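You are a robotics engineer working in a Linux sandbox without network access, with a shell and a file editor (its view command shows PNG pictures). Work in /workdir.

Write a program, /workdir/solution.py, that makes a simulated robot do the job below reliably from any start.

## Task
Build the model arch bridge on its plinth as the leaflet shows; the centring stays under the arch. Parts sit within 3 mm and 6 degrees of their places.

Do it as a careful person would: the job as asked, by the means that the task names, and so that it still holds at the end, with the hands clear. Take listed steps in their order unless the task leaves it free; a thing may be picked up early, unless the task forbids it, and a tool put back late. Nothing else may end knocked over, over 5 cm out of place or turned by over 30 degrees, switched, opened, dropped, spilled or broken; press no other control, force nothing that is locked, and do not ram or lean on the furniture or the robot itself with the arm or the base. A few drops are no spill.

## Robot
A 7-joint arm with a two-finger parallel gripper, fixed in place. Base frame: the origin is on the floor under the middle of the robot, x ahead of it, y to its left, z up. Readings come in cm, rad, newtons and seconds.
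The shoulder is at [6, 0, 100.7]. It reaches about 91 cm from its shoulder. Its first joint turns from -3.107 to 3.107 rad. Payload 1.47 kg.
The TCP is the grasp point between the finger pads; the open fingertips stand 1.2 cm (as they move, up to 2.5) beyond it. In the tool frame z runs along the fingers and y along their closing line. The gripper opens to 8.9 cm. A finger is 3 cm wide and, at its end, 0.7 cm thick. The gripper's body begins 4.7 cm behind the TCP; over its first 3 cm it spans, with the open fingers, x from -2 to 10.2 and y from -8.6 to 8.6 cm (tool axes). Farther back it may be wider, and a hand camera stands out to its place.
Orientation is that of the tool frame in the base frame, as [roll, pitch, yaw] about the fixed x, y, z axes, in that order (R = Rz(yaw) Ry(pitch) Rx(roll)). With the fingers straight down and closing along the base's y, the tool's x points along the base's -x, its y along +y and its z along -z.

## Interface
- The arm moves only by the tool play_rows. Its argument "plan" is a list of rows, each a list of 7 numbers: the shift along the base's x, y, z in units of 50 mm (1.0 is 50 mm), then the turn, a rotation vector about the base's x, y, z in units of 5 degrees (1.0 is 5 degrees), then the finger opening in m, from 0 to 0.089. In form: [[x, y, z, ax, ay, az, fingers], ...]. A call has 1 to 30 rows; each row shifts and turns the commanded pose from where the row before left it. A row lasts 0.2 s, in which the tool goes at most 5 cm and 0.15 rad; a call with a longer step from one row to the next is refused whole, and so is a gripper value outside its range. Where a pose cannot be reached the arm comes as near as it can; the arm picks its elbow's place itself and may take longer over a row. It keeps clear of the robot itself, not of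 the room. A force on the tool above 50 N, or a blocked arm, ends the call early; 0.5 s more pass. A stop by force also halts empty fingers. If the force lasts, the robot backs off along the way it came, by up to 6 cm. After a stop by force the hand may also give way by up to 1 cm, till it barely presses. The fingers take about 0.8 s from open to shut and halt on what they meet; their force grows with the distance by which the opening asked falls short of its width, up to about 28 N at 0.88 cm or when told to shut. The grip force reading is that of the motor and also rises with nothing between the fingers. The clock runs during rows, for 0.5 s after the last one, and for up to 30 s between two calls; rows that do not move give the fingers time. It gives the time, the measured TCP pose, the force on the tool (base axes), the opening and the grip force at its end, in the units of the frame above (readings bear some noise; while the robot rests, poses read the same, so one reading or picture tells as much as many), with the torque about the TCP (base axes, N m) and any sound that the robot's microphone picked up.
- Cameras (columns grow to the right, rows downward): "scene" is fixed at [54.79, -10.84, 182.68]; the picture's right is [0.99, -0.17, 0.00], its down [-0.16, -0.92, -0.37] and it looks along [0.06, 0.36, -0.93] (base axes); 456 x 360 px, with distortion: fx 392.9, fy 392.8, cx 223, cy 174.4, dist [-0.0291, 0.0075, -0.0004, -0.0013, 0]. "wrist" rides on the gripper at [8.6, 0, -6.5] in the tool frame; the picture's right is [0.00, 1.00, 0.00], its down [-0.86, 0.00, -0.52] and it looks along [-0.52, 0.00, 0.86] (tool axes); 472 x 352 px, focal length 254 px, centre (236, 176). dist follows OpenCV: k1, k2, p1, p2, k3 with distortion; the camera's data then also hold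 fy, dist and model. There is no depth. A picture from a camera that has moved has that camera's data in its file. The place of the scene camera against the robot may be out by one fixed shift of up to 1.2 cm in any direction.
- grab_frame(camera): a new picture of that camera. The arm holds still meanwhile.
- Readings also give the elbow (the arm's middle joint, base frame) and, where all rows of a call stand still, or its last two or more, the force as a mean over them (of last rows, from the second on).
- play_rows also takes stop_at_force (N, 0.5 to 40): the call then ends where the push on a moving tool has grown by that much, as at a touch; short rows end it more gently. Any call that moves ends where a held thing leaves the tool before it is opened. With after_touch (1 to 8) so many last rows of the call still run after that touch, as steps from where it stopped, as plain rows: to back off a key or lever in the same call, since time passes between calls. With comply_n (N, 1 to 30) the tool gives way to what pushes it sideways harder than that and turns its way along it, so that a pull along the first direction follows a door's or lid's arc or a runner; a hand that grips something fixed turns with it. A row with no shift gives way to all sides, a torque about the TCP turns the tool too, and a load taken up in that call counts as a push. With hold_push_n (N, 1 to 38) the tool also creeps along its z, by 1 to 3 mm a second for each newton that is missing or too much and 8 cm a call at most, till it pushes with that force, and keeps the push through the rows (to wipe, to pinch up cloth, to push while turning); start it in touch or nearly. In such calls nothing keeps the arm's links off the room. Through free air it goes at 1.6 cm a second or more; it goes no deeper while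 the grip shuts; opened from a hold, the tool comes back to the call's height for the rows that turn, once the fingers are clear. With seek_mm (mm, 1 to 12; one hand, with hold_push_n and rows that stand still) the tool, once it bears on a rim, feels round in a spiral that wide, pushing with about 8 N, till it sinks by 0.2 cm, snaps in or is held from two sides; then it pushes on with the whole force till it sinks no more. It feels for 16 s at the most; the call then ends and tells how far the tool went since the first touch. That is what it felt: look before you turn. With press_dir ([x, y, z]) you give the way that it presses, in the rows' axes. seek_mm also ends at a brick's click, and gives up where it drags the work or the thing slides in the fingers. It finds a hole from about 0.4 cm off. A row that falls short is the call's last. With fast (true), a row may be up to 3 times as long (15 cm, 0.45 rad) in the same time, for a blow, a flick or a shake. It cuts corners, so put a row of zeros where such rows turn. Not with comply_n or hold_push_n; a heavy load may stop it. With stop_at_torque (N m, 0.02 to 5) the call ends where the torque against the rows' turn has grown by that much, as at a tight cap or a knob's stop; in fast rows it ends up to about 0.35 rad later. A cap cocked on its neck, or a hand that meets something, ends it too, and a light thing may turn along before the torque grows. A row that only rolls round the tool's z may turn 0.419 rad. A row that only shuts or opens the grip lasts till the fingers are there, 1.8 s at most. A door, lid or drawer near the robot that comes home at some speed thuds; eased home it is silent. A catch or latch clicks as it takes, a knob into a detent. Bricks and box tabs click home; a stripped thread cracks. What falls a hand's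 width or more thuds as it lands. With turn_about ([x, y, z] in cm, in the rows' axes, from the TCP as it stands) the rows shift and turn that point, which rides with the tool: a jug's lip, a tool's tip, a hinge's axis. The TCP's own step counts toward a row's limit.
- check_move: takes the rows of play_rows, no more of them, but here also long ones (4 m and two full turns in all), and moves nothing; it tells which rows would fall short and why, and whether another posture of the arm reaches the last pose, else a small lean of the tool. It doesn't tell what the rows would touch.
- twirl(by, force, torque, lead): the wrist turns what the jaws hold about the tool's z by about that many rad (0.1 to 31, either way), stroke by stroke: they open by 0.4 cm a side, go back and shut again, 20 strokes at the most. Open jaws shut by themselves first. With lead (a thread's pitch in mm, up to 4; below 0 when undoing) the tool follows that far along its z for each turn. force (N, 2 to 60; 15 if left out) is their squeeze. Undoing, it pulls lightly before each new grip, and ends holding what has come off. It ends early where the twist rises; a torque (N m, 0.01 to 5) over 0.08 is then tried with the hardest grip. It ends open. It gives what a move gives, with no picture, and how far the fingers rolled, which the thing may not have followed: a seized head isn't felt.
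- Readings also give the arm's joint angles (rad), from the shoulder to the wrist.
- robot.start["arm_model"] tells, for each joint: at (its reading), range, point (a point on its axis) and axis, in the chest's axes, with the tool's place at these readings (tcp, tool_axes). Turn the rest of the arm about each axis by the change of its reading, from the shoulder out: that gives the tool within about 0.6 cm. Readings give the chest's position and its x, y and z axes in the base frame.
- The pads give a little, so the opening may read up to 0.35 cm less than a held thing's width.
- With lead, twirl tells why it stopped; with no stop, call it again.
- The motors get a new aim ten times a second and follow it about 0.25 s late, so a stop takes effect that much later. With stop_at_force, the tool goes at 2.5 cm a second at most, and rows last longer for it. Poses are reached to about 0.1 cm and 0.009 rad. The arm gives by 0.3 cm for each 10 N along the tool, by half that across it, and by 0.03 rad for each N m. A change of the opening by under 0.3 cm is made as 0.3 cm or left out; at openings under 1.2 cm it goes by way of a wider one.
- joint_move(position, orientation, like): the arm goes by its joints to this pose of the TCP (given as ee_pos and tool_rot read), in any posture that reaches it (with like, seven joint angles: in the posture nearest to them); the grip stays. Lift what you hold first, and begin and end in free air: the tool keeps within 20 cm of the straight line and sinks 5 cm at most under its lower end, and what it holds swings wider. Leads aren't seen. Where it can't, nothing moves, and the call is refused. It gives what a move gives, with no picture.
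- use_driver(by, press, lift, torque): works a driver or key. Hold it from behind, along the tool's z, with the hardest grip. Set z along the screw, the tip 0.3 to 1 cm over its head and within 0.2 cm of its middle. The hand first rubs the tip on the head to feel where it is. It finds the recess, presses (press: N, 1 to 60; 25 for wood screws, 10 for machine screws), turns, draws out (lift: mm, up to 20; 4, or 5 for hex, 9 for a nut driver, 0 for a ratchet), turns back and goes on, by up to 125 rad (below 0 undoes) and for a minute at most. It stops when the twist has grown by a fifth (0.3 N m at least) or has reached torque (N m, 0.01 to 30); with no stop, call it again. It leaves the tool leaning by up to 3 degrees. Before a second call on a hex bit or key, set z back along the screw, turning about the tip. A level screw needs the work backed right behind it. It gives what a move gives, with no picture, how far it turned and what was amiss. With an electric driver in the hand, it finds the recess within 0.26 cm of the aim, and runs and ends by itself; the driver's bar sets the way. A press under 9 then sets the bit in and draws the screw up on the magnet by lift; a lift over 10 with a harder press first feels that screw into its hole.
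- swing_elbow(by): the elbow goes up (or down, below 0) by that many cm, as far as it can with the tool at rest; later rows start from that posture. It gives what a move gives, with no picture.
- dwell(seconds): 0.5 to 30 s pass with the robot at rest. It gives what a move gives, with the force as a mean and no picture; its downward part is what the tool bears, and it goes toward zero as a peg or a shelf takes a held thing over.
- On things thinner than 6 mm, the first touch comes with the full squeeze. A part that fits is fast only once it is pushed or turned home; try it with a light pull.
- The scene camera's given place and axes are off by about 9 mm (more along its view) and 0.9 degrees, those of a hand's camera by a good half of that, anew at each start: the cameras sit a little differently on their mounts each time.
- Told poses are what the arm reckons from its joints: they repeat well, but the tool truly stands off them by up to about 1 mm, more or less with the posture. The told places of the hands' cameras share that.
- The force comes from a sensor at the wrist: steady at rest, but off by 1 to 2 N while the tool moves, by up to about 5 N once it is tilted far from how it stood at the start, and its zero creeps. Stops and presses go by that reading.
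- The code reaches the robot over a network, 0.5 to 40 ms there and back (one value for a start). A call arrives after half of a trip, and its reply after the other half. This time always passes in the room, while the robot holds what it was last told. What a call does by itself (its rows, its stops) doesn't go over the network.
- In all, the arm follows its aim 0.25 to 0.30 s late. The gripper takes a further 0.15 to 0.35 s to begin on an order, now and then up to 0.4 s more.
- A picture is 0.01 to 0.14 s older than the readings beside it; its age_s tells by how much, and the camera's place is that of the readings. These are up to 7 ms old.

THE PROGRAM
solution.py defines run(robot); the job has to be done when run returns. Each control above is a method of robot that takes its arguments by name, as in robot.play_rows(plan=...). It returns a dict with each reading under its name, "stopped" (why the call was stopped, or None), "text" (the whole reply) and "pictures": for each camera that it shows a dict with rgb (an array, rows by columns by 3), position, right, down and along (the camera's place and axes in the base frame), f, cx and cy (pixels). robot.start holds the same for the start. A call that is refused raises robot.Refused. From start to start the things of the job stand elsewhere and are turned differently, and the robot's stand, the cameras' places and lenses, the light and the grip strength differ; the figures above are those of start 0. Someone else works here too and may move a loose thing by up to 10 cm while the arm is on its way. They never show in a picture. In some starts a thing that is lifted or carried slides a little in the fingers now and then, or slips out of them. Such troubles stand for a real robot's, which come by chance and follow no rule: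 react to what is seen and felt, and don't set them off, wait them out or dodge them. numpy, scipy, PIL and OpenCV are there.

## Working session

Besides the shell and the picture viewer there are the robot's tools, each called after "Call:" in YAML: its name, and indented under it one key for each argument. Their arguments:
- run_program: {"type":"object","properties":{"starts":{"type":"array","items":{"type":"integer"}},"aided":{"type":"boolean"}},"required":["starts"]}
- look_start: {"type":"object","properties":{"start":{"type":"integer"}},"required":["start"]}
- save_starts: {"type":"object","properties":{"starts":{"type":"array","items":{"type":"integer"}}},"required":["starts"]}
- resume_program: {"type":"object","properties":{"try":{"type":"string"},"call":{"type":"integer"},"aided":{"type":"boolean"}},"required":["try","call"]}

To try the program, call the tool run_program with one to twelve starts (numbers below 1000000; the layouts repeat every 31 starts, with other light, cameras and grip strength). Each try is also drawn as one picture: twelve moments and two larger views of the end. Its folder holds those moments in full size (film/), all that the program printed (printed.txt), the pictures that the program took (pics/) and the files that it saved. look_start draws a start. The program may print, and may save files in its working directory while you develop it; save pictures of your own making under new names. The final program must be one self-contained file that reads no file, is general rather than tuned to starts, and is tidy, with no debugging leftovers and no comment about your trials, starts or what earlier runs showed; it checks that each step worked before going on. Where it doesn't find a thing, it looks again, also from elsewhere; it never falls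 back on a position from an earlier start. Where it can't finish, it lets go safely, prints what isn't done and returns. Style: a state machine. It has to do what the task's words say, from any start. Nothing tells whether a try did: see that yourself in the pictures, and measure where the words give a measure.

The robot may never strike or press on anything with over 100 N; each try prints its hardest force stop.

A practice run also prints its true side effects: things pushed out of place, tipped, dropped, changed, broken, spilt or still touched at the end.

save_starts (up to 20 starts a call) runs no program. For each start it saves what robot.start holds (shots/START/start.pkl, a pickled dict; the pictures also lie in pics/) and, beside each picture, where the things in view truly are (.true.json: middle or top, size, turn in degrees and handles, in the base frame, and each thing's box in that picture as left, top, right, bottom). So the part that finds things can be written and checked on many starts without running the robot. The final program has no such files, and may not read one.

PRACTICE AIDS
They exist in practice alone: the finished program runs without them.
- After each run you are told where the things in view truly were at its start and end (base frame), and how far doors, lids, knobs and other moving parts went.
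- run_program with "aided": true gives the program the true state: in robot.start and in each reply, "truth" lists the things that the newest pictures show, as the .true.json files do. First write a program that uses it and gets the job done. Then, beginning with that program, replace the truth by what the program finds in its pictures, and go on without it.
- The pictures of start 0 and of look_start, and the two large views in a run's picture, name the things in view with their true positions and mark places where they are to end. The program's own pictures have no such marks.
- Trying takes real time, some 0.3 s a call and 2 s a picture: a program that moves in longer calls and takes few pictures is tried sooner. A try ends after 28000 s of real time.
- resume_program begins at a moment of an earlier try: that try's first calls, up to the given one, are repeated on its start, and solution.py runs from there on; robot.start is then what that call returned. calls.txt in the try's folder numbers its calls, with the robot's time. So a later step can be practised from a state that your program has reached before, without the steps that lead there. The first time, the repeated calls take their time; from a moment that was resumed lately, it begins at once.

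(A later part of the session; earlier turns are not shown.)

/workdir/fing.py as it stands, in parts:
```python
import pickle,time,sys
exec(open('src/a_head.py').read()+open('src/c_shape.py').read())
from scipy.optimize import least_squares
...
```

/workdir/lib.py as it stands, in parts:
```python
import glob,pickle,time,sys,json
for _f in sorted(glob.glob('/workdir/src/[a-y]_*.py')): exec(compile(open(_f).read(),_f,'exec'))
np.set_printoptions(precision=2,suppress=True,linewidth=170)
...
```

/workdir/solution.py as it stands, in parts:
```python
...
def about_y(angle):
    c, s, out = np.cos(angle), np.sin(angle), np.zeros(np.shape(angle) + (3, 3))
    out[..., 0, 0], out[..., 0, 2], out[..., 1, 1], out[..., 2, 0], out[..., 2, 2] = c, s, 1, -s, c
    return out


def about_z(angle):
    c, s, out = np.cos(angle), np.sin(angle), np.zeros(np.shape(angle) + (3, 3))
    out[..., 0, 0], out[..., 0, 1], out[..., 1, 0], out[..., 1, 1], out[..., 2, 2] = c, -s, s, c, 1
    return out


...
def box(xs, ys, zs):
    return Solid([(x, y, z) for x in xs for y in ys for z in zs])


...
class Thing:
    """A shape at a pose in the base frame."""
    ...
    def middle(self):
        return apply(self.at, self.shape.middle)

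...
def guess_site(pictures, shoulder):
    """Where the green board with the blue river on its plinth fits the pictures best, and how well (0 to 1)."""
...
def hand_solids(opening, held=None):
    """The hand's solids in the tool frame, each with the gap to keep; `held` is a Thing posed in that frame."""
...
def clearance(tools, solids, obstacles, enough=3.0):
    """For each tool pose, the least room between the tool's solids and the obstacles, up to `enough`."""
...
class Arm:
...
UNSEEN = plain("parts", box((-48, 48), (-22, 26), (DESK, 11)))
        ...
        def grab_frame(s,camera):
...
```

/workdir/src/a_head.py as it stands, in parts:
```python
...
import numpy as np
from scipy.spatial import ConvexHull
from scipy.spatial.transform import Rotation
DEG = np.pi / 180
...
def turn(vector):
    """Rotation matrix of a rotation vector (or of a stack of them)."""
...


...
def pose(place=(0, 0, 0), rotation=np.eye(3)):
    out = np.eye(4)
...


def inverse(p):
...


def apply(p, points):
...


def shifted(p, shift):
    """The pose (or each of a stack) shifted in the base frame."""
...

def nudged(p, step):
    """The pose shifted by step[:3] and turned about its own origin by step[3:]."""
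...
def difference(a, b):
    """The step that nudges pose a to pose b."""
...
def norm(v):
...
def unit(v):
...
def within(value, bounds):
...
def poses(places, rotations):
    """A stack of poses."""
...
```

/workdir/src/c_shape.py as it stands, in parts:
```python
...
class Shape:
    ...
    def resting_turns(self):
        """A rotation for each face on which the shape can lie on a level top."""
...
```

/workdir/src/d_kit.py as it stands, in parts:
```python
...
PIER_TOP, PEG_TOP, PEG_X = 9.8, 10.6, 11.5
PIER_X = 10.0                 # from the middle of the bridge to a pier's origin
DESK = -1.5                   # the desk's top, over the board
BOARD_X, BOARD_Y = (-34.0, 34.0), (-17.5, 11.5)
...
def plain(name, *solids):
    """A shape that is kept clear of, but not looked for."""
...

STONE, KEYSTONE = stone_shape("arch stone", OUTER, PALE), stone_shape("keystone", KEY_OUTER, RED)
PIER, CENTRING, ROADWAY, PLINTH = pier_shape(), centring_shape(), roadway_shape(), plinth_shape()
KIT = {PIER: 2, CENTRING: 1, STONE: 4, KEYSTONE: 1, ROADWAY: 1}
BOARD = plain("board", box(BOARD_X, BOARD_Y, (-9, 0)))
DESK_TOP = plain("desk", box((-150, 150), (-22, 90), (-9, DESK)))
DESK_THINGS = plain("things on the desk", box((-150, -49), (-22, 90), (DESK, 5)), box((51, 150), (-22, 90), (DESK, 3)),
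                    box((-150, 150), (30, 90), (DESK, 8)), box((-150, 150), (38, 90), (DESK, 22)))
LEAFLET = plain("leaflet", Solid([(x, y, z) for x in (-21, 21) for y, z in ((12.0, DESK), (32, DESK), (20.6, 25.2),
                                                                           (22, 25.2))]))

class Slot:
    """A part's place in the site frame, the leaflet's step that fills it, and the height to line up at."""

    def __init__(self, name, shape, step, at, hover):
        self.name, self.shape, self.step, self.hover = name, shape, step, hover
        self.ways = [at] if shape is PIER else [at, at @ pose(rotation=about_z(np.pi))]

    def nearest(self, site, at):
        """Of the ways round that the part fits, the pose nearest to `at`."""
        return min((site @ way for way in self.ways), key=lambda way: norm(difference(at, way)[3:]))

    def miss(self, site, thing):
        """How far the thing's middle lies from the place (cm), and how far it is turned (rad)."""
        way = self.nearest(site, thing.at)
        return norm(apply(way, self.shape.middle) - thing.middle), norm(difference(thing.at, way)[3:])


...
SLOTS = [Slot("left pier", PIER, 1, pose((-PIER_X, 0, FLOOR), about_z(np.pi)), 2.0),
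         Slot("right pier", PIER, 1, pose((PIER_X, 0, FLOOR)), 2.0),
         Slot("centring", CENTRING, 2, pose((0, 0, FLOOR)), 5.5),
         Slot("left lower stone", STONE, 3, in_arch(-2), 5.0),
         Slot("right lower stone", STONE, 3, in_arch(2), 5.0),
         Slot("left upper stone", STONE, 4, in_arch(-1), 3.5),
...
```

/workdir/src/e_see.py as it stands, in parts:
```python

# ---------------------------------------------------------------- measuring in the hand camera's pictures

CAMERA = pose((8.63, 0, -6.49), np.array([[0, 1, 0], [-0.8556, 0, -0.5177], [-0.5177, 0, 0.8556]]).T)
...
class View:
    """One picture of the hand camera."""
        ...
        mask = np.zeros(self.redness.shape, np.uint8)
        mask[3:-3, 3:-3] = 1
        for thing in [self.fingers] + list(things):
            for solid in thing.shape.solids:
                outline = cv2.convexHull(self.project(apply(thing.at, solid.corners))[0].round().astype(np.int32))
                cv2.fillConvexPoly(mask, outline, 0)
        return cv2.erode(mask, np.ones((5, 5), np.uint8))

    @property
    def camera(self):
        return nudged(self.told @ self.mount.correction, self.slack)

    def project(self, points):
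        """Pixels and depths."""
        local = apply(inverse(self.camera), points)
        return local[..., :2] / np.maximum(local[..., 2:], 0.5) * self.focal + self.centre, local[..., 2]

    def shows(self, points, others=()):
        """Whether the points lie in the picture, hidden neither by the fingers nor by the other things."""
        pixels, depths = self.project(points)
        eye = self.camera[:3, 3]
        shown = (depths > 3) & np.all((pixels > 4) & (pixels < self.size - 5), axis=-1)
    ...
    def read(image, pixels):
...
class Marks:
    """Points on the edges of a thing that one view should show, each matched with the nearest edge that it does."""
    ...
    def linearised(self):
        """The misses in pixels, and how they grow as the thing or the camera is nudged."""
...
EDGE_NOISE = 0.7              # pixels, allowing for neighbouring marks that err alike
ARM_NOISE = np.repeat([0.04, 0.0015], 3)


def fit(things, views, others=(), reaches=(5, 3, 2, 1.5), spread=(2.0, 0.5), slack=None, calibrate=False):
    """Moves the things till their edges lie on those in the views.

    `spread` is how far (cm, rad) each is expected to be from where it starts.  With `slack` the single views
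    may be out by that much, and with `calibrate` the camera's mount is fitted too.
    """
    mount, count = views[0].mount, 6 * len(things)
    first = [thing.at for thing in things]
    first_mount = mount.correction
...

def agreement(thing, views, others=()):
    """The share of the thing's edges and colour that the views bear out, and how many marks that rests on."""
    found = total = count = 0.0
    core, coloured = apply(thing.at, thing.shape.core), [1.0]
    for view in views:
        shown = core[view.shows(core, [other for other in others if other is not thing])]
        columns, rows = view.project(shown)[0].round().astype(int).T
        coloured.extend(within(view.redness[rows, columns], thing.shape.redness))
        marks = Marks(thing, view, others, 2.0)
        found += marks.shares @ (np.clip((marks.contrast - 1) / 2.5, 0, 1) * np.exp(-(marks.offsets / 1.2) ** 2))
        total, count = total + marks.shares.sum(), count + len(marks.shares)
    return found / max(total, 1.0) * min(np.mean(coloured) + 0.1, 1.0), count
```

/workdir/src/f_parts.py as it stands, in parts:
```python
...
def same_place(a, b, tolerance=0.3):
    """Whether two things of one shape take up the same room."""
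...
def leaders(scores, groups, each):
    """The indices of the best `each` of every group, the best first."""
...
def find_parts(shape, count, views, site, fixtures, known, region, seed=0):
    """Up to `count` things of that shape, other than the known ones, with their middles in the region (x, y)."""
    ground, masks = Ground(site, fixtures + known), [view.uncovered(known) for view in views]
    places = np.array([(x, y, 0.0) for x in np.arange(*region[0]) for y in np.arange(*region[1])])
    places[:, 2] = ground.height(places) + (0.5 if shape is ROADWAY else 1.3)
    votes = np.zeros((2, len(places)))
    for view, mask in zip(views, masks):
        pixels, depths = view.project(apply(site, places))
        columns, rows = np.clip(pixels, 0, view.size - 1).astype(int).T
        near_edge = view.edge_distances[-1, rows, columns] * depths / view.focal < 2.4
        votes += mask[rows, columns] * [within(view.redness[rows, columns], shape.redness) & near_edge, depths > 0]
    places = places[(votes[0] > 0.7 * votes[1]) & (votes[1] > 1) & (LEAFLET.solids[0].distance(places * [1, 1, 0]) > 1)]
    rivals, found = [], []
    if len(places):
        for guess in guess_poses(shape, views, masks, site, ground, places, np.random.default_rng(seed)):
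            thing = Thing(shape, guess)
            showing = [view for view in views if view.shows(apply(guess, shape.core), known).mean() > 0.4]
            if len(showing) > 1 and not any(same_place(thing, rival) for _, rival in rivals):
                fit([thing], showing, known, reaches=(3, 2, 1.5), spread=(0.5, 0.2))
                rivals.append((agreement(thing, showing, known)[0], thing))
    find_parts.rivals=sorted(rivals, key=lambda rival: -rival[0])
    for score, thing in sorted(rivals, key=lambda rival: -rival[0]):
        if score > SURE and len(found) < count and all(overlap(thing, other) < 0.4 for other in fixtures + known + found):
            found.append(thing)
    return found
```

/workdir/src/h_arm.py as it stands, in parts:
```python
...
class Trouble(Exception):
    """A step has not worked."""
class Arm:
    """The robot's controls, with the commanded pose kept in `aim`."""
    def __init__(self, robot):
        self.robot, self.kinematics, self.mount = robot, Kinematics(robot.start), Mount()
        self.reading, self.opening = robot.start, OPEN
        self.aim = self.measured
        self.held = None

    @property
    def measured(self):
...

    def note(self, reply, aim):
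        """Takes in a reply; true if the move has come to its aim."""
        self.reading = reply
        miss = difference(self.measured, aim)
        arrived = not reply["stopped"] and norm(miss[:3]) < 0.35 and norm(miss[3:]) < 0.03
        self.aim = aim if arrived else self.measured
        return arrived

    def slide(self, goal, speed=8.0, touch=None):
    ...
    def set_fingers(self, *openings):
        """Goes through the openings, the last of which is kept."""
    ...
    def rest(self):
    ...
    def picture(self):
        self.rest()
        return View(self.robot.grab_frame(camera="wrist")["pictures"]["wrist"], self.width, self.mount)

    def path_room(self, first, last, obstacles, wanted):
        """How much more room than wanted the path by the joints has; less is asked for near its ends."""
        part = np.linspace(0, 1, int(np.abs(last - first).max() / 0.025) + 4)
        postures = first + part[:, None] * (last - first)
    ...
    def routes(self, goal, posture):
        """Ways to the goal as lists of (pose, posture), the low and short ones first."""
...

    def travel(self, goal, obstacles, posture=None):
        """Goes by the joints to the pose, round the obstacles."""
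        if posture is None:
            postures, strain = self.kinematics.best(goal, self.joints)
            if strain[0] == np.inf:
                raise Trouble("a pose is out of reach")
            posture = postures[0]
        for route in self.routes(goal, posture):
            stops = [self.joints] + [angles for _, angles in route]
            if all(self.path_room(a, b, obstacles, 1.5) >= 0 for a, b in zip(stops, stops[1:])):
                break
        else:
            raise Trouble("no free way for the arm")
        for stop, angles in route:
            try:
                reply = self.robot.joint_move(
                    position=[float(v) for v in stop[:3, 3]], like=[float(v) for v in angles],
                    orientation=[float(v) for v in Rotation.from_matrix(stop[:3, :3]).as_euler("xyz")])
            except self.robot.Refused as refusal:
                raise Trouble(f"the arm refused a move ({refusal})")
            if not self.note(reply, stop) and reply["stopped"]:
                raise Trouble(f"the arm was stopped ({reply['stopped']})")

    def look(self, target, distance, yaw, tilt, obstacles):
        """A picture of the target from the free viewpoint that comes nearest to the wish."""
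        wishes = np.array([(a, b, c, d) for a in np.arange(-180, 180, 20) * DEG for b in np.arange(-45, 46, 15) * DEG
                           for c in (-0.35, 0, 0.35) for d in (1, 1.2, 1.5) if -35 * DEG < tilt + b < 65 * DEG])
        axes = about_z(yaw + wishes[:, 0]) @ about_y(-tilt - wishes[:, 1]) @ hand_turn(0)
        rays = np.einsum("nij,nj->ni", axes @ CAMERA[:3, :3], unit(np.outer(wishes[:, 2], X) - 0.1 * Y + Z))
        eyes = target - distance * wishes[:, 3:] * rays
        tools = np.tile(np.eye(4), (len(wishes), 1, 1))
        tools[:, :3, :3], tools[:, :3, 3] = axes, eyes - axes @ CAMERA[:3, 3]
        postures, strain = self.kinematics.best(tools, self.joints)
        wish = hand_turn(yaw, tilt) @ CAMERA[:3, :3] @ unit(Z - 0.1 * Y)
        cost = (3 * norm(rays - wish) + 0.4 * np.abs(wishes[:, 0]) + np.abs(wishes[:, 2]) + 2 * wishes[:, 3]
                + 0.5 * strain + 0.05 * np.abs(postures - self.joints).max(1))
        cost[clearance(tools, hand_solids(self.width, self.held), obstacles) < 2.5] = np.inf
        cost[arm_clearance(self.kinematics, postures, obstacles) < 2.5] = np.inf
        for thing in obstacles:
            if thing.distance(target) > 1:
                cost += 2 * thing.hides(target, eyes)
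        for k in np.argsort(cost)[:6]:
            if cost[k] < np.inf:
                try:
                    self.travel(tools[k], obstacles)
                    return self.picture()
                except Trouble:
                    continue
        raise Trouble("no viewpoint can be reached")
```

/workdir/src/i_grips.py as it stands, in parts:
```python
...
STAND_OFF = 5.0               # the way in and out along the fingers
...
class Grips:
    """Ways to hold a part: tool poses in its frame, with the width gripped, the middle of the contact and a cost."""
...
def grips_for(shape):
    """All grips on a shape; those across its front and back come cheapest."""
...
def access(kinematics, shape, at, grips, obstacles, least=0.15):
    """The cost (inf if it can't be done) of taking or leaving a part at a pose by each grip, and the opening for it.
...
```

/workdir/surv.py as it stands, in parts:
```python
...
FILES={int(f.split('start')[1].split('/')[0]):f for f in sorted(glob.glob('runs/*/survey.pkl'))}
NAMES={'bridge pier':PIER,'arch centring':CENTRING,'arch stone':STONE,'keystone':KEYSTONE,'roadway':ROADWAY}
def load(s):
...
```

```bash
cd /workdir
python - <<'EOF'
p='src/e_see.py'; s=open(p).read()
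a=s.index('def fit('); b=s.index('def agreement')
s=s[:a]+'''def fit(things, views, others=(), reaches=(5, 3, 2, 1.5), spread=(2.0, 0.5), axes=np.eye(3), slack=None,
        calibrate=False):
    """Moves the things till their edges lie on those in the views.

    `spread` is how far (cm, rad) each is expected to be from where it starts, along and about `axes`.  With
    `slack` the single views may be out by that much, and with `calibrate` the camera's mount is fitted too.
    """
    mount, count = views[0].mount, 6 * len(things)
    first, first_mount, first_slack = [t.at for t in things], mount.correction, [view.slack for view in views]
    scaled = block_diag(axes, axes) / np.repeat(spread, 6 // len(spread))
    prior = block_diag(*[scaled @ scaled.T] * len(things), mount.certainty if calibrate else 1e12 * np.eye(6),
                       *[1e12 * np.eye(6) if slack is None else np.diag(slack ** -2.0)] * len(views))
    for reach in reaches:
        marks = [(i, k, Marks(thing, view, list(things) + list(others), reach))
                 for i, thing in enumerate(things) for k, view in enumerate(views)]
        for softness in (reach, reach / 2, max(reach / 4, 0.4)):
            drift = np.concatenate([difference(a, thing.at) for a, thing in zip(first, things)]
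                                   + [difference(np.eye(4), inverse(first_mount) @ mount.correction)]
                                   + [view.slack - a for a, view in zip(first_slack, views)])
            matrix, pull = prior.copy(), -prior @ drift
            for i, k, m in marks:
                misses, by_thing, by_camera = m.linearised()
                by_mount = (by_camera.reshape(-1, 2, 3) @ m.view.camera[:3, :3]).reshape(-1, 6)
                rates = np.c_[by_thing, by_mount, by_camera]
                weights = m.weights / (1 + (misses / softness) ** 2) / EDGE_NOISE ** 2
                at = np.r_[6 * i:6 * i + 6, count:count + 6, count + 6 + 6 * k:count + 12 + 6 * k]
                matrix[np.ix_(at, at)] += rates.T @ (rates * weights[:, None])
                pull[at] -= rates.T @ (weights * misses)
            steps = np.linalg.solve(matrix, pull).reshape(-1, 6)
            for thing, step in zip(things, steps):
                thing.at = nudged(thing.at, step)
            if calibrate:
                mount.correction = mount.correction @ nudged(np.eye(4), steps[len(things)])
            for view, step in zip(views, steps[len(things) + 1:]):
                view.slack = view.slack + step


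'''+s[b:]
s=s.replace('''    def project(self, points):''','''    @property
    def hand(self):
        """The tool's pose as the things in the picture place it."""
        return self.camera @ inverse(CAMERA @ self.mount.correction)

    def project(self, points):''')
s=s.replace('ARM_NOISE = np.repeat([0.04, 0.0015], 3)\n','ARM_NOISE = np.repeat([0.04, 0.0015], 3)\nFIXED = (1e-5, 1e-6)\n')
open(p,'w').write(s)
p='src/a_head.py'; s=open(p).read()
s=s.replace('from scipy.spatial import','from scipy.linalg import block_diag\nfrom scipy.optimize import linear_sum_assignment\nfrom scipy.spatial import',1)
open(p,'w').write(s)
p='src/f_parts.py'; s=open(p).read()
s=s.replace('    find_parts.rivals=sorted(rivals, key=lambda rival: -rival[0])\n','    log("rivals", shape.name, len(places), [round(r[0], 2) for r in sorted(rivals, key=lambda r: -r[0])][:8])\n')
open(p,'w').write(s)
p='src/d_kit.py'; s=open(p).read()
s=s.replace('''

class Slot:''','''UNSEEN = plain("room where parts may stand", box((-48, 48), (-22, 26), (DESK, 11)))
UNSURE = plain("room where anything may stand", box((-70, 70), (-25, 90), (DESK, 17)),
               box((-28, 28), (6, 90), (DESK, 32)))


class Slot:''')
s=s.replace('KIT = {PIER: 2, CENTRING: 1, STONE: 4, KEYSTONE: 1, ROADWAY: 1}','KIT = {ROADWAY: 1, PIER: 2, CENTRING: 1, KEYSTONE: 1, STONE: 4}')
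open(p,'w').write(s)
p='src/h_arm.py'; s=open(p).read()
s=s.replace('''        tools = np.tile(np.eye(4), (len(wishes), 1, 1))
        tools[:, :3, :3], tools[:, :3, 3] = axes, eyes - axes @ CAMERA[:3, 3]
''','''        tools = poses(eyes - axes @ CAMERA[:3, 3], axes)
''')
s=s.replace('''        self.rest()
        return View(self.robot.grab_frame(camera="wrist")["pictures"]["wrist"], self.width, self.mount)
''','''        self.rest()
        self.last_picture = self.robot.grab_frame(camera="wrist")["pictures"]["wrist"]
        view = View(self.last_picture, self.width, self.mount)
        log("picture", view)
        return view
''')
s=s.replace("        self.held = None\n","        self.held = self.last_picture = None\n")
s=s.replace('''        self.aim = aim if arrived else self.measured
''','''        self.aim = aim if arrived else self.measured
        if not arrived: log("  not arrived", reply["stopped"], miss)
''')
open(p,'w').write(s)
p='lib.py'; s=open(p).read()
s=s.replace("for _f in","def log(*a): pass\nfor _f in")
open(p,'w').write(s)
EOF
cat > src/j_bench.py <<'EOF'


# ---------------------------------------------------------------- keeping track of the parts

PLINTH_VIEWS = [(0, 0, 29, -10, 0), (0, 0, 29, -60, 30), (0, 0, 29, -90, -15), (0, 0, 29, -170, -10), (0, 0, 29, 120, 40)]
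SIDE_VIEWS = [(-29, 0, 36, -170, 0), (29, 0, 34, -160, 0), (29, 0, 38, -90, 0), (29, 0, 36, -20, 15),
              (-29, 0, 34, -20, 5), (-29, 0, 38, -90, 0)]
EVERYWHERE = ((-48, 48), (-21, 28))


class Bench:
    """Where the site and the parts are."""

    def __init__(self, arm):
        self.arm, self.site, self.parts = arm, np.eye(4), []

    def fixed(self, *shapes):
        return [Thing(shape, self.site) for shape in shapes or (BOARD, DESK_TOP, PLINTH, LEAFLET)]

    def missing(self):
        counts = {shape: count - sum(part.shape is shape for part in self.parts) for shape, count in KIT.items()}
        return {shape: count for shape, count in counts.items() if count}

    def obstacles(self, but=None):
        unseen = self.fixed(UNSEEN) if sum(self.missing().values()) > (self.arm.held is not None) else []
        return self.fixed() + self.fixed(DESK_THINGS) + unseen + [part for part in self.parts if part is not but]

    def part_in(self, slot):
        """The part that sits well in the slot, if any."""
        for part in self.parts:
            if part.shape is slot.shape and np.all(np.less(slot.miss(self.site, part), (0.24, 4 * DEG))):
                return part
        return None

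    def built(self):
        return [part for part in map(self.part_in, SLOTS) if part]

    def look(self, x, y, distance, yaw, tilt, z=1.0, obstacles=None):
        """A picture of a place of the site frame, with the camera on the side `yaw` (degrees) if it can be."""
        heading = np.arctan2(self.site[1, 0], self.site[0, 0])
        return self.arm.look(apply(self.site, (x, y, z)), distance, heading + yaw * DEG, tilt * DEG,
                             obstacles or self.obstacles())

    def find_site(self, scene_picture, side):
        """Finds the plinth, and from its looks how the hand camera sits; gives the pictures taken."""
        shoulder, mount = self.arm.kinematics.shoulder, self.arm.mount
        self.site, score = guess_site([scene_picture], shoulder)
        if score < 0.15:
            raise Trouble("the scene camera doesn't show the board")
        views = [self.look(0, -2, 46, side, 0, obstacles=self.fixed(UNSURE))]
        guess, score = guess_site([self.arm.last_picture], shoulder)
        plinth = Thing(PLINTH, guess)
        fit([plinth], views, reaches=(10, 7, 5, 3, 2), spread=(2, 2, 2, 0.01, 0.01, 0.1))
        log("overview", score, agreement(plinth, views))
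        if agreement(plinth, views)[0] < 0.6:
            raise Trouble("the hand camera doesn't show the plinth")
        self.site = plinth.at
        views += [self.look(*wish) for wish in PLINTH_VIEWS]
        ray, results = unit(self.site[:3, 3] - views[0].camera[:3, 3]), []
        for depth in (0, -1.2, 1.2, -2.4, 2.4, -3.6, 3.6):
            plinth.at, mount.correction = shifted(self.site, depth * ray), np.eye(4)
            for view in views:
                view.slack = np.zeros(6)
            fit([plinth], views, reaches=(12, 9, 6, 4, 3, 2, 1.5), slack=ARM_NOISE, calibrate=True)
            results.append((agreement(plinth, views)[0], plinth.at, mount.correction, [view.slack for view in views]))
        score, self.site, mount.correction, slacks = max(results, key=lambda result: result[0])
        log("site", [round(r[0], 2) for r in results], self.site[:3, 3], difference(np.eye(4), mount.correction))
        if score < 0.65:
            raise Trouble("the pictures of the plinth don't agree")
        for view, slack in zip(views, slacks):
            view.slack = slack
        return views

    def showing(self, part, views, share=0.4):
        others = [other for other in self.parts if other is not part] + self.fixed(LEAFLET)
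        return [view for view in views if view.shows(apply(part.at, part.shape.core), others).mean() > share]

    def refit(self, part, views, spread=(0.3, 0.06), reaches=(6, 4, 2.5, 1.5)):
        """The part as the views show it, and how well they do (None if they show too little of it)."""
        seen, views = Thing(part.shape, part.at), self.showing(part, views)
        others = [other for other in self.parts if other is not part] + self.fixed(PLINTH, LEAFLET)
        if not views:
            return seen, None
        fit([seen], views, others, reaches=reaches, spread=spread)
        score, marks = agreement(seen, views, others)
        return seen, score if marks > 25 else None

    def update(self, views):
        """Measures the parts that the views show, and forgets those that aren't where they were."""
        for part in list(self.parts):
            seen, score = self.refit(part, views)
            log("  refit", part.shape.name, score, difference(part.at, seen.at))
            if score is not None and score < 0.45:
                self.parts.remove(part)
            elif score is not None and len(self.showing(part, views)) > 1:
                part.at = seen.at

    def find_missing(self, views, region, seed):
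        for shape, count in self.missing().items():
            for part in find_parts(shape, count, views, self.site, self.fixed(), self.parts, region, seed):
                x, y, _ = apply(inverse(self.site), part.middle)
                rivals = [part] + find_parts(shape, 1, views, self.site, self.fixed(), self.parts,
                                             ((x - 2, x + 2.1), (y - 2, y + 2.1)), seed + 1)
                self.parts.append(max(rivals, key=lambda r: agreement(r, self.showing(r, views), self.parts)[0]))
                log("found", self.parts[-1])

    def steady(self, view, held=None, slack=2 * ARM_NOISE):
        """Corrects the view's pose by what it shows of the plinth and of the parts on it."""
        landmarks = self.fixed(PLINTH) + [Thing(part.shape, part.at) for part in self.built()]
        others = [part for part in self.parts if part not in self.built()]
        others += [Thing(held.shape, view.hand @ held.at)] if held else []
        fit(landmarks, [view], others, reaches=(4, 2.5, 1.5), spread=FIXED, slack=slack)
        log("  steady", view.slack, [round(agreement(t, [view], landmarks + others)[0], 2) for t in landmarks])

    def measure_held(self, view):
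        """Finds how the held part sits in the fingers, where it can only slide and turn between the pads."""
        held, rivals = self.arm.held, []
        for slide in ((0, 0, 0), (0, 0.6, 0), (0.6, 0, 0), (-0.6, 0, 0), (0, 1.2, 0), (0, 0, 0.2), (0, 0, -0.2)):
            part = Thing(held.shape, view.hand @ pose((slide[0], 0, slide[1]), about_y(slide[2])) @ held.at)
            fit([part], [view], reaches=(10, 6, 4, 2.5, 1.5), spread=(0.5, 0.1, 0.5, 0.01, 0.15, 0.01),
                axes=view.hand[:3, :3])
            rivals.append((agreement(part, [view])[0], inverse(view.hand) @ part.at))
            if rivals[-1][0] > 0.78:
                break
        score, at = max(rivals, key=lambda rival: rival[0])
        log("  held", [round(r[0], 2) for r in rivals], difference(held.at, at))
        if score < 0.45:
            raise Trouble(f"the {held.shape.name} isn't seen in the fingers")
        held.at = at
EOF
cat > src/k_plan.py <<'EOF'


# ---------------------------------------------------------------- choosing what to do next

class Move:
    """Taking a part by a grip to a slot, or (with no slot) to a free spot on the board."""

    def __init__(self, part, grips, k, opening, target, slot=None):
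        self.part, self.grip, self.opening, self.target, self.slot = part, grips[[k]], opening, target, slot


def varied(grips, costs, each=1):
    """The rows of the cheapest grips of each kind."""
    rows = leaders(-costs, grips.kinds, each)
    return rows[costs[rows] < np.inf]


class Planner:
    def __init__(self, bench):
        self.bench, self.kinematics, self.random = bench, bench.arm.kinematics, np.random.default_rng(0)
        self.failed = []

    def taking(self, part):
        """Each grip's cost and opening for taking the part; those like one that has failed there cost more."""
        grips = grips_for(part.shape)
        costs, openings = access(self.kinematics, part.shape, part.at, grips, self.bench.obstacles(but=part))
        tools = part.at @ grips.tools
        for tool in self.failed:
            costs += 1.5 * (norm((tools - tool)[:, :3, :3]).max(1) < 0.3) * (norm((tools - tool)[:, :3, 3]) < 3)
        return costs, openings

    def leaving(self, slot, grips, obstacles, least=0.15):
        """Each grip's cost for leaving a part in the slot, and the part's pose there."""
        targets = self.bench.site @ np.array(slot.ways)
        costs = np.array([access(self.kinematics, slot.shape, at, grips, obstacles, least)[0] for at in targets])
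        return costs.min(0), targets[costs.argmin(0)]

    def free_spots(self, shape, obstacles):
        """Poses in which the shape can lie free on the board within easy reach, and a cost for each."""
        site = self.bench.site
        things = [thing for thing in obstacles if thing.shape not in (BOARD, DESK_TOP)]
        places = np.array([(x, y, 2.0) for x in np.arange(-30, 31, 2) for y in np.arange(-13, 8, 2)])
        room = np.min([thing.distance(apply(site, places * [1, 1, 0.6])) for thing in things]
                      + [BOARD_X[1] - np.abs(places[:, 0]), places[:, 1] - BOARD_Y[0], BOARD_Y[1] - places[:, 1]], axis=0)
        worth = np.minimum(room, shape.radius + 3) - 0.12 * np.abs(norm(apply(site, places) - self.kinematics.shoulder) - 55)
        chosen = leaders(worth, np.round(places[:, :2] / 9) @ [100, 1], 1)[:4]
        turns = (about_z(np.arange(12) * 30 * DEG)[:, None] @ shape.resting_turns()).reshape(-1, 3, 3)
        turns, middles = np.tile(turns, (len(chosen), 1, 1)), np.repeat(places[chosen], len(turns), 0)
        origins = middles - turns @ shape.middle
        origins[:, 2] = -np.min(turns[:, 2] @ shape.corners.T, axis=1)
        spots = poses(origins, turns)
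        corners = shape.corners @ turns.transpose(0, 2, 1) + origins[:, None]
        on_board = np.all(within(corners[..., 0], BOARD_X) & within(corners[..., 1], BOARD_Y), axis=1)
        room = clearance(site @ spots, [(solid, 0.0) for solid in shape.solids], things)
        keep = on_board & (room > 1.0)
        return site @ spots[keep], 0.3 * (3 - room[keep]) + 0.5 * (turns[keep, 2, 2] < 0.9)

    def at_spots(self, shape, spots, grips, obstacles, least=0.15):
        """The cost of each grip (columns) at each spot (rows)."""
        rows = np.tile(np.arange(len(grips.costs)), len(spots))
        at = np.repeat(spots, len(grips.costs), 0)
        return access(self.kinematics, shape, at, grips[rows], obstacles, least)[0].reshape(len(spots), -1)

    def by_a_spot(self, part, taking, leaving=None):
        """The move to the free spot from which a grip that suits the slot can best take the part again."""
        shape, grips, obstacles = part.shape, grips_for(part.shape), self.bench.obstacles(but=part)
        firsts, (spots, costs) = varied(grips, taking[0], 2)[:120], self.free_spots(shape, obstacles)
        if not len(firsts) or not len(spots):
            return None
        down = self.at_spots(shape, spots, grips[firsts], obstacles) + taking[0][firsts]
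        costs = costs + down.min(1) + 20 * np.array([same_place(part, Thing(shape, at), 3) for at in spots])
        seconds = [] if leaving is None else varied(grips, leaving, 3)[:60]
        if len(seconds) and np.isfinite(costs).any():
            rows = np.flatnonzero(costs < np.inf)
            up = np.min(self.at_spots(shape, spots[rows], grips[seconds], obstacles) + leaving[seconds], axis=1)
            costs[rows] += np.minimum(up, 15 + 5 * np.abs(spots[rows, 2, 1]))
        best = np.argmin(costs)
        k = firsts[np.argmin(down[best])]
        log("by a spot", costs[best], down[best].min())
        return Move(part, grips, k, taking[1][k], spots[best]) if costs[best] < np.inf else None

    def aside(self, parts):
        """A move that takes the first of the parts that can be taken out of the way."""
        for part in parts:
            move = self.by_a_spot(part, self.taking(part))
            if move:
                return move
        raise Trouble("no part can be reached")

    def next_move(self):
        """The next move, or None when the bridge stands."""
        bench = self.bench
        empty = [slot for slot in SLOTS if not bench.part_in(slot)]
        if not empty:
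            return None
        step, shape = empty[0].step, empty[0].shape
        early = [bench.part_in(slot) for slot in SLOTS[::-1] if slot.step > step and slot not in empty]
        loose = [part for part in bench.parts if part not in bench.built()]
        plinth = bench.fixed(PLINTH)[0]
        astray = [part for part in loose if plinth.distance(part.middle * [1, 1, 0] + bench.site[2, 3] * Z) < 0.5]
        top = max(early + astray, key=lambda part: part.middle[2], default=None)
        if top and (top.shape is not shape or early):
            return self.aside(sorted(early + astray, key=lambda part: -part.middle[2]))
        slots = [slot for slot in empty if slot.shape is shape]
        parts = [top] if top else [part for part in loose if part.shape is shape]
        grips, takings, leavings = grips_for(shape), [self.taking(part) for part in parts], []
        for slot in slots:
            planned = [Thing(s.shape, bench.site @ s.ways[0]) for s in empty if s.step < slot.step]
            near = [thing for thing in bench.obstacles() if thing not in parts]
            leavings.append(self.leaving(slot, grips, near + planned))
        table = np.array([[np.min(t[0] + l[0]) for l in leavings] for t in takings])
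        table = np.minimum(table, [[min(8 + t[0].min(), 30)] for t in takings])
        table += [0 if slot.step == step else 100 for slot in slots]
        log("table", [slot.name for slot in slots], table)
        for i, j in sorted(zip(*linear_sum_assignment(table)), key=lambda pair: table[pair]):
            if slots[j].step == step:
                costs, targets = self.leaving(slots[j], grips, bench.obstacles(but=parts[i]))
                k = np.argmin(takings[i][0] + costs)
                if takings[i][0][k] + costs[k] < 12 + takings[i][0].min():
                    return Move(parts[i], grips, k, takings[i][1][k], targets[k], slots[j])
                move = self.by_a_spot(parts[i], takings[i], costs) if costs.min() < np.inf else None
                if move:
                    return move
        places = [part.middle for part in parts] + [apply(bench.site @ slots[0].ways[0], shape.middle)]
        others = [part for part in loose if part not in parts]
        return self.aside(sorted(others, key=lambda part: part.distance(np.array(places)).min())[:3])
EOF
cat > src/m_job.py <<'EOF'


# ---------------------------------------------------------------- the job

MOST_TROUBLES, MOST_MOVES = 16, 40


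class Job:
    """A state machine: each state is a method that returns the next one, or raises Trouble."""

    def __init__(self, robot):
        self.robot, self.arm = robot, Arm(robot)
        self.bench = Bench(self.arm)
        self.planner = Planner(self.bench)
        self.views, self.move, self.troubles, self.moves = [], None, 0, 0
        self.focus = np.zeros(3)

    def run(self):
        state = self.locate
        while state:
            try:
                log("STATE", state.__name__, self.arm.reading["time_s"])
                state = state()
            except Trouble as trouble:
                print(f"{state.__name__}: {trouble}")
                log("TROUBLE", trouble)
                self.troubles += 1
                if state == self.give_up:
                    break
                elif self.troubles > MOST_TROUBLES:
                    state = self.give_up
                else:
                    state = self.locate if state == self.locate else self.recover
        undone = [slot.name for slot in SLOTS if not self.bench.part_in(slot)]
        print("Not done: " + ", ".join(undone) if undone else "The bridge stands.")

    def locate(self):
        """Finds the plinth."""
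        picture = (self.robot.grab_frame(camera="scene") if self.troubles else self.robot.start)["pictures"]["scene"]
        self.views = self.bench.find_site(picture, -90 + (0, 40, -40)[self.troubles % 3])
        return self.survey

    def survey(self):
        """Looks over the whole board till all parts are found."""
        bench = self.bench
        for turn_by in (0, 35, -35):
            self.views += [bench.look(x, y + turn_by / 7, distance, yaw + turn_by, tilt)
                           for x, y, distance, yaw, tilt in SIDE_VIEWS + (PLINTH_VIEWS[::2] if turn_by else [])]
            bench.update(self.views)
            for seed in range(3):
                bench.find_missing(self.views, EVERYWHERE, 10 * seed + turn_by % 7)
            if not bench.missing():
                return self.choose
        print("Not found: " + ", ".join(shape.name for shape in bench.missing()))
        return self.give_up

    def inspect(self):
        """Measures the parts round the last place of work, and looks for any that aren't where they were."""
        bench = self.bench
        x, y, z = apply(inverse(bench.site), self.focus)
        self.views = [bench.look(x, y, 24, yaw, tilt, z) for yaw, tilt in ((-60, -15), (-20, 15))]
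        for view in self.views:
            bench.steady(view, slack=ARM_NOISE)
        bench.update(self.views)
        if bench.missing():
            self.views += [bench.look(x, y, 34, yaw, tilt) for yaw, tilt in ((-60, 25), (-100, 0), (-160, 0))]
            bench.update(self.views)
            for seed in range(2):
                bench.find_missing(self.views, ((x - 18, x + 18), (max(y - 18, -21), min(y + 18, 28))), 10 * seed)
        log("misses", self.bench)
        return self.survey if bench.missing() else self.choose

    def choose(self):
        """Picks the next part and its grip."""
        self.move, self.moves = self.planner.next_move(), self.moves + 1
        if self.move is None:
            return self.finish
        log("MOVE", self.move)
        self.focus = self.move.part.middle
        return self.approach if self.moves < MOST_MOVES else self.give_up

    def approach(self):
        """Brings the open fingers to the part, measuring it on the way."""
        arm, bench, move = self.arm, self.bench, self.move
        part, grip, obstacles = move.part, move.grip.tools[0], bench.obstacles()
        arm.set_fingers(move.opening)
        backs = np.arange(STAND_OFF, 11.1, 1.5)
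        tools = part.at @ grip @ np.array([pose(-back * Z) for back in backs])
        free = (clearance(tools, hand_solids(move.opening), obstacles) > 0.3) & (arm.kinematics.best(tools)[1] < np.inf)
        far = backs[max(np.argmin(np.r_[free, False]) - 1, 0)]
        posture = arm.kinematics.best(part.at @ grip, arm.joints)[0][0]
        arm.travel(part.at @ grip @ pose(-far * Z), obstacles, posture)
        for back in (STAND_OFF - 1, 0):
            view = arm.picture()
            bench.update([view])
            if bench.missing():
                raise Trouble("a part is no longer where it was")
            part.at = bench.refit(part, [view], spread=(0.15, 0.02))[0].at
            log("  part", part)
            if not arm.slide(part.at @ grip @ pose(-back * Z), speed=2.5 if back else 1.5, touch=4):
                self.planner.failed.append(part.at @ grip)
                raise Trouble(f"the fingers don't get to the {part.shape.name}")
        return self.take

    def take(self):
        """Shuts the fingers on the part and lifts it."""
        arm, move = self.arm, self.move
        width = move.grip.widths[0]
        arm.set_fingers(width - 1.3)
        log("  width", arm.width, arm.reading["grip_force"], arm.force)
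        if not -0.65 < arm.width - width < 0.3:
            self.planner.failed.append(arm.aim)
            raise Trouble(f"the fingers haven't closed properly on the {move.part.shape.name}")
        self.bench.parts.remove(move.part)
        arm.held = Thing(move.part.shape, inverse(move.grip.tools[0]))
        if not arm.slide(shifted(arm.aim, 3 * Z), speed=3):
            raise Trouble(f"the {move.part.shape.name} doesn't come up")
        self.bench.measure_held(arm.picture())
        return self.line_up

    def held_grip(self):
        """The grip as it has been measured."""
        grip, tool = self.move.grip, inverse(self.arm.held.at)
        contact = apply(tool @ inverse(grip.tools[0]), grip.contacts)
        return Grips(tool[None], grip.widths, contact, grip.kinds, grip.costs)

    def line_up(self):
        """Carries the part to just over its place."""
        arm, bench, move = self.arm, self.bench, self.move
        held, obstacles = arm.held, bench.obstacles()
        target, height = move.target, move.slot.hover if move.slot else 2.5
        self.focus = apply(target, held.shape.middle)
        if move.slot:
            target = bench.fitted(move.slot, target)
        hover = shifted(target, height * Z)
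        posture = arm.kinematics.best(target @ inverse(held.at), arm.joints)[0][0]
        slack = np.zeros(6)
        beside = shifted(hover @ inverse(held.at), -4.5 * bench.site[:3, 1])
        if move.slot and clearance(beside, hand_solids(arm.width, held), obstacles)[0] > 1:
            arm.travel(beside, obstacles, posture)
            view = arm.picture()
            bench.steady(view, held)
            bench.measure_held(view)
            slack = view.slack
            if not arm.slide(view.tool @ inverse(view.hand) @ hover @ inverse(held.at), speed=4):
                raise Trouble("the way to the bridge is blocked")
        else:
            arm.travel(hover @ inverse(held.at), obstacles, posture)
        foot = held.shape.middle * [1, 1, 0]
        for _ in range(4):
            view = arm.picture()
            view.slack = slack
            bench.steady(view, held, slack=ARM_NOISE / 2)
            bench.measure_held(view)
            self.to_told = view.tool @ inverse(view.hand)
            miss = difference(view.hand @ held.at, hover)
            log("  hover miss", miss, difference(arm.aim, view.tool))
            if norm(miss[3:]) < 0.012 and norm(miss[:3]) < 0.4:
                arm.slide(shifted(arm.aim, apply(hover, foot) - apply(view.hand @ held.at, foot)), speed=2)
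                break
            arm.slide(self.to_told @ hover @ inverse(held.at), speed=3)
        cost, openings = access(arm.kinematics, held.shape, target, self.held_grip(), obstacles, least=0.04)
        log("  access", cost, openings)
        if cost[0] == np.inf:
            raise Trouble(f"the {held.shape.name} has slid too far in the fingers to be set there")
        move.opening, self.seat_pose, self.aimed = openings[0], shifted(arm.aim, -height * Z), target
        return self.lower

    def lower(self):
        """Lets the part down till it bears; where it catches on something, tries a little to the side."""
        arm, move, site = self.arm, self.move, self.bench.site
        shape, seat = arm.held.shape, self.seat_pose
        for attempt in range(6):
            before = arm.force, arm.moment
            if arm.aim[2, 3] - seat[2, 3] < 1.0 or arm.slide(shifted(seat, 0.9 * Z), speed=1.2, touch=3):
                arm.slide(shifted(seat, -0.5 * Z), speed=0.5, touch=3)
            self.check_hold()
            gap = arm.measured[2, 3] - seat[2, 3]
            log("  gap", gap, arm.force - before[0], arm.moment - before[1], arm.reading["stopped"])
            if gap < 0.25 or not move.slot:
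                break
            arm.slide(shifted(arm.aim, -0.15 * Z), speed=1)
            arm.rest()
            force, moment = arm.force - before[0], arm.moment - before[1]
            contact = arm.aim[:3, 3] + 100 * np.cross(force, moment) / (force @ force)
            side = -np.sign((contact - apply(arm.aim @ arm.held.at, shape.middle)) @ site[:3, :3])
            log("  caught", force @ site[:3, :3], (contact - apply(arm.aim @ arm.held.at, shape.middle)) @ site[:3, :3])
            shift = 0.08 * (side[0] * site[:3, 0] if gap > 1.2 else side[1] * site[:3, 1])
            seat = shifted(seat, shift)
            arm.slide(shifted(arm.aim, 0.5 * Z), speed=2)
            arm.slide(shifted(seat, (gap + 0.4) * Z), speed=2)
            arm.rest()
        else:
            raise Trouble(f"the {shape.name} doesn't go into its place")
        if move.slot and shape is PIER:
            arm.slide(shifted(arm.aim, (PIER_SET_IN + 0.13) * self.aimed[:3, 0]), speed=0.6)
            arm.rest()
            log("  pushed", arm.force - before[0])
        return self.release

    def check_hold(self):
        if self.arm.width < self.move.grip.widths[0] - 0.8:
            raise Trouble(f"the {self.arm.held.shape.name} has slipped out")

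    def release(self):
        """Opens the fingers and draws them back."""
        arm = self.arm
        part = Thing(arm.held.shape, inverse(self.to_told) @ arm.measured @ arm.held.at)
        arm.set_fingers(self.move.opening)
        arm.held = None
        self.bench.parts.append(part)
        log("  released", part)
        if not arm.slide(arm.aim @ pose(-STAND_OFF * Z), speed=2.5, touch=5):
            raise Trouble("the fingers don't come free")
        return self.inspect

    def recover(self):
        """Gets the hand free and empty."""
        return None

    def give_up(self):
        return None

    def finish(self):
        """Takes the hand clear."""
        self.bench.look(0, 0, 36, -70, -10, 5)
        return None


def run(robot):
    Job(robot).run()
EOF
python - <<'EOF'
p='/workdir/src/h_arm.py'; s=open(p).read()
s=s.replace('''    def note(self''','''    @property
    def moment(self):
        return np.array(self.reading["moment"], float)

    def note(self''')
s=s.replace('''    def travel(self, goal, obstacles, posture=None):
        """Goes by the joints to the pose, round the obstacles."""
        if posture is None:
            postures, strain = self.kinematics.best(goal, self.joints)
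            if strain[0] == np.inf:
                raise Trouble("a pose is out of reach")
            posture = postures[0]
        for route in self.routes(goal, posture):
''','''    def travel(self, goal, obstacles, like=None):
        """Goes by the joints to the pose, round the obstacles, ending in a posture like the one given."""
        postures, strain = self.kinematics.best(goal, self.joints) if like is None else self.kinematics.best(goal, like, 3.0)
        if strain[0] == np.inf:
            raise Trouble("a pose is out of reach")
        for route in self.routes(goal, postures[0]):
''')
open(p,'w').write(s)
p='/workdir/src/j_bench.py'; s=open(p).read()
s=s.replace('''    def look(self''','''    def fitted(self, slot, target):
        """The pose to let a part down to, given the parts that are there."""
        along = self.site[:3, 0]
        if slot.shape is PIER:
            return shifted(target, -PIER_SET_IN * target[:3, 0])
        piers = [part for part in self.built() if part.shape is PIER]
        if slot.shape is ROADWAY:
            left, right = (apply(pier.at, (PEG_X - PIER_X, 0, PIER_TOP)) for pier in piers)
            way = unit(right - left) * np.sign(target[:3, 0] @ along)
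            return pose((left + right) / 2, turn(np.cross(target[:3, 0], way)) @ target[:3, :3])
        between = np.mean([pier.at[:3, 3] for pier in piers], axis=0) - self.site[:3, 3]
        outwards = np.sign((target[:3, 3] - self.site[:3, 3]) @ along) * (slot.shape is STONE)
        return shifted(target, (between @ along + 0.04 * outwards) * along)

    def look(self''',1)
s=s.replace('EVERYWHERE = ((-48, 48), (-21, 28))\n','EVERYWHERE = ((-48, 48), (-21, 28))\nPIER_SET_IN = 0.3             # a pier is set down this far short of the end of the pocket, and then slid there\n')
open(p,'w').write(s)
EOF
cat > dev.py <<'EOF'


# ======== development logging
import time,pickle,os,traceback
np.set_printoptions(precision=3,suppress=True,linewidth=200)
_L=open('log.txt','w'); _S={'n':0,'job':None,'truth':{}, 'rec':[], 't0':time.time()}
_N={'bridge pier':PIER,'arch centring':CENTRING,'arch stone':STONE,'keystone':KEYSTONE,'roadway':ROADWAY}
def _f(a):
    j=_S['job']
    if isinstance(a,Thing):
        p=inverse(j.bench.site)@a.at
        tr=[t for t in _S.get('last',[]) if _N.get(t['name']) is a.shape]
        e=min([a.middle-t['centre'] for t in tr],key=norm) if tr else None
        return f"{a.shape.name} mid{apply(p,a.shape.middle).round(2)} rpy{Rotation.from_matrix(p[:3,:3]).as_euler('xyz',degrees=True).round(1)}"+(f" err{e.round(2)}" if e is not None else '')
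    if isinstance(a,View):
        _S['n']+=1
        _S['rec'].append(dict(pic=j.arm.last_picture,g=j.arm.width,site=j.bench.site,mount=j.arm.mount.correction,parts=[(p.shape.name,p.at) for p in j.bench.parts],held=j.arm.held and (j.arm.held.shape.name,j.arm.held.at),truth=_S.get('last')))
        c=inverse(j.bench.site)@a.camera
        return f"#{_S['n']-1} call{_S.get('calls')} cam{c[:3,3].round(1)}"
    if isinstance(a,Move):
        def td(tool):
            z=(inverse(j.bench.site)@tool)[:3]; return f"z{z[:,2].round(2)} x{z[:,0].round(1)} tcp{z[:,3].round(1)}"
        return f"{_f(a.part)} -> {a.slot.name if a.slot else _f(Thing(a.part.shape,a.target))} kind {a.grip.kinds[0]} open {a.opening:.1f} | {td(a.part.at@a.grip.tools[0])} | {td(a.target@a.grip.tools[0])}"
    if isinstance(a,Bench):
        o=[]
        for s in SLOTS:
            c=[p for p in a.parts if p.shape is s.shape and s.miss(a.site,p)[0]<1.5]
            if c: o.append(f"{s.name}{((c[0].middle-apply(s.nearest(a.site,c[0].at),s.shape.middle))@a.site[:3,:3]*10).round(1)}{s.miss(a.site,c[0])[1]/DEG:.1f}")
        return ' '.join(o)
    if isinstance(a,(float,np.floating)): return f"{a:.3f}"
    return str(a).replace('np.float64','')
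def log(*a):
    _L.write(' '.join(map(_f,a))+(f" [real {time.time()-_S['t0']:.0f} cpu {time.process_time():.0f}]" if a[0]=='STATE' else '')+'\n'); _L.flush()
class _R:
    def __init__(s,r): s.r=r; _S['calls']=0
    def __getattr__(s,k):
        v=getattr(s.r,k)
        if k in('start','Refused'): return v
        def call(**kw):
            o=v(**kw); _S['calls']+=1
            if o.get('truth') and k=='grab_frame': _S['last']=o['truth']
            if o.get('stopped') or o.get('sound') or 'thud' in o.get('text',''): log('   call',_S['calls'],k,o.get('stopped'),o.get('sound'))
            return o
        return call
def run(robot):
    _S['job']=job=Job(_R(robot))
    try: job.run()
    except Exception: traceback.print_exc(); log(traceback.format_exc())
    for r in _S['rec']:
        r['pic']=dict(r['pic']); r['pic']['rgb']=cv2.imencode('.png',np.asarray(r['pic']['rgb']))[1]
    pickle.dump(dict(rec=_S['rec'],start={k:v for k,v in robot.start.items() if k!='pictures'}),open('rec.pkl','wb'))
EOF
cat > build.sh <<'EOF'
#!/bin/bash
# build.sh [dev.py]: concatenates the sources to solution.py; without an argument the log() lines are stripped
cd /workdir
if [ -n "$1" ]; then cat src/*.py "$1" > solution.py; else cat src/*.py | grep -vE '^\s*(if [^:]*: )?log\(' > solution.py; fi
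python -c "import ast;ast.parse(open('solution.py').read())" && wc -l solution.py
EOF
./build.sh dev.py; python -m pyflakes solution.py 2>/dev/null | head
```

```text
1706 solution.py
```

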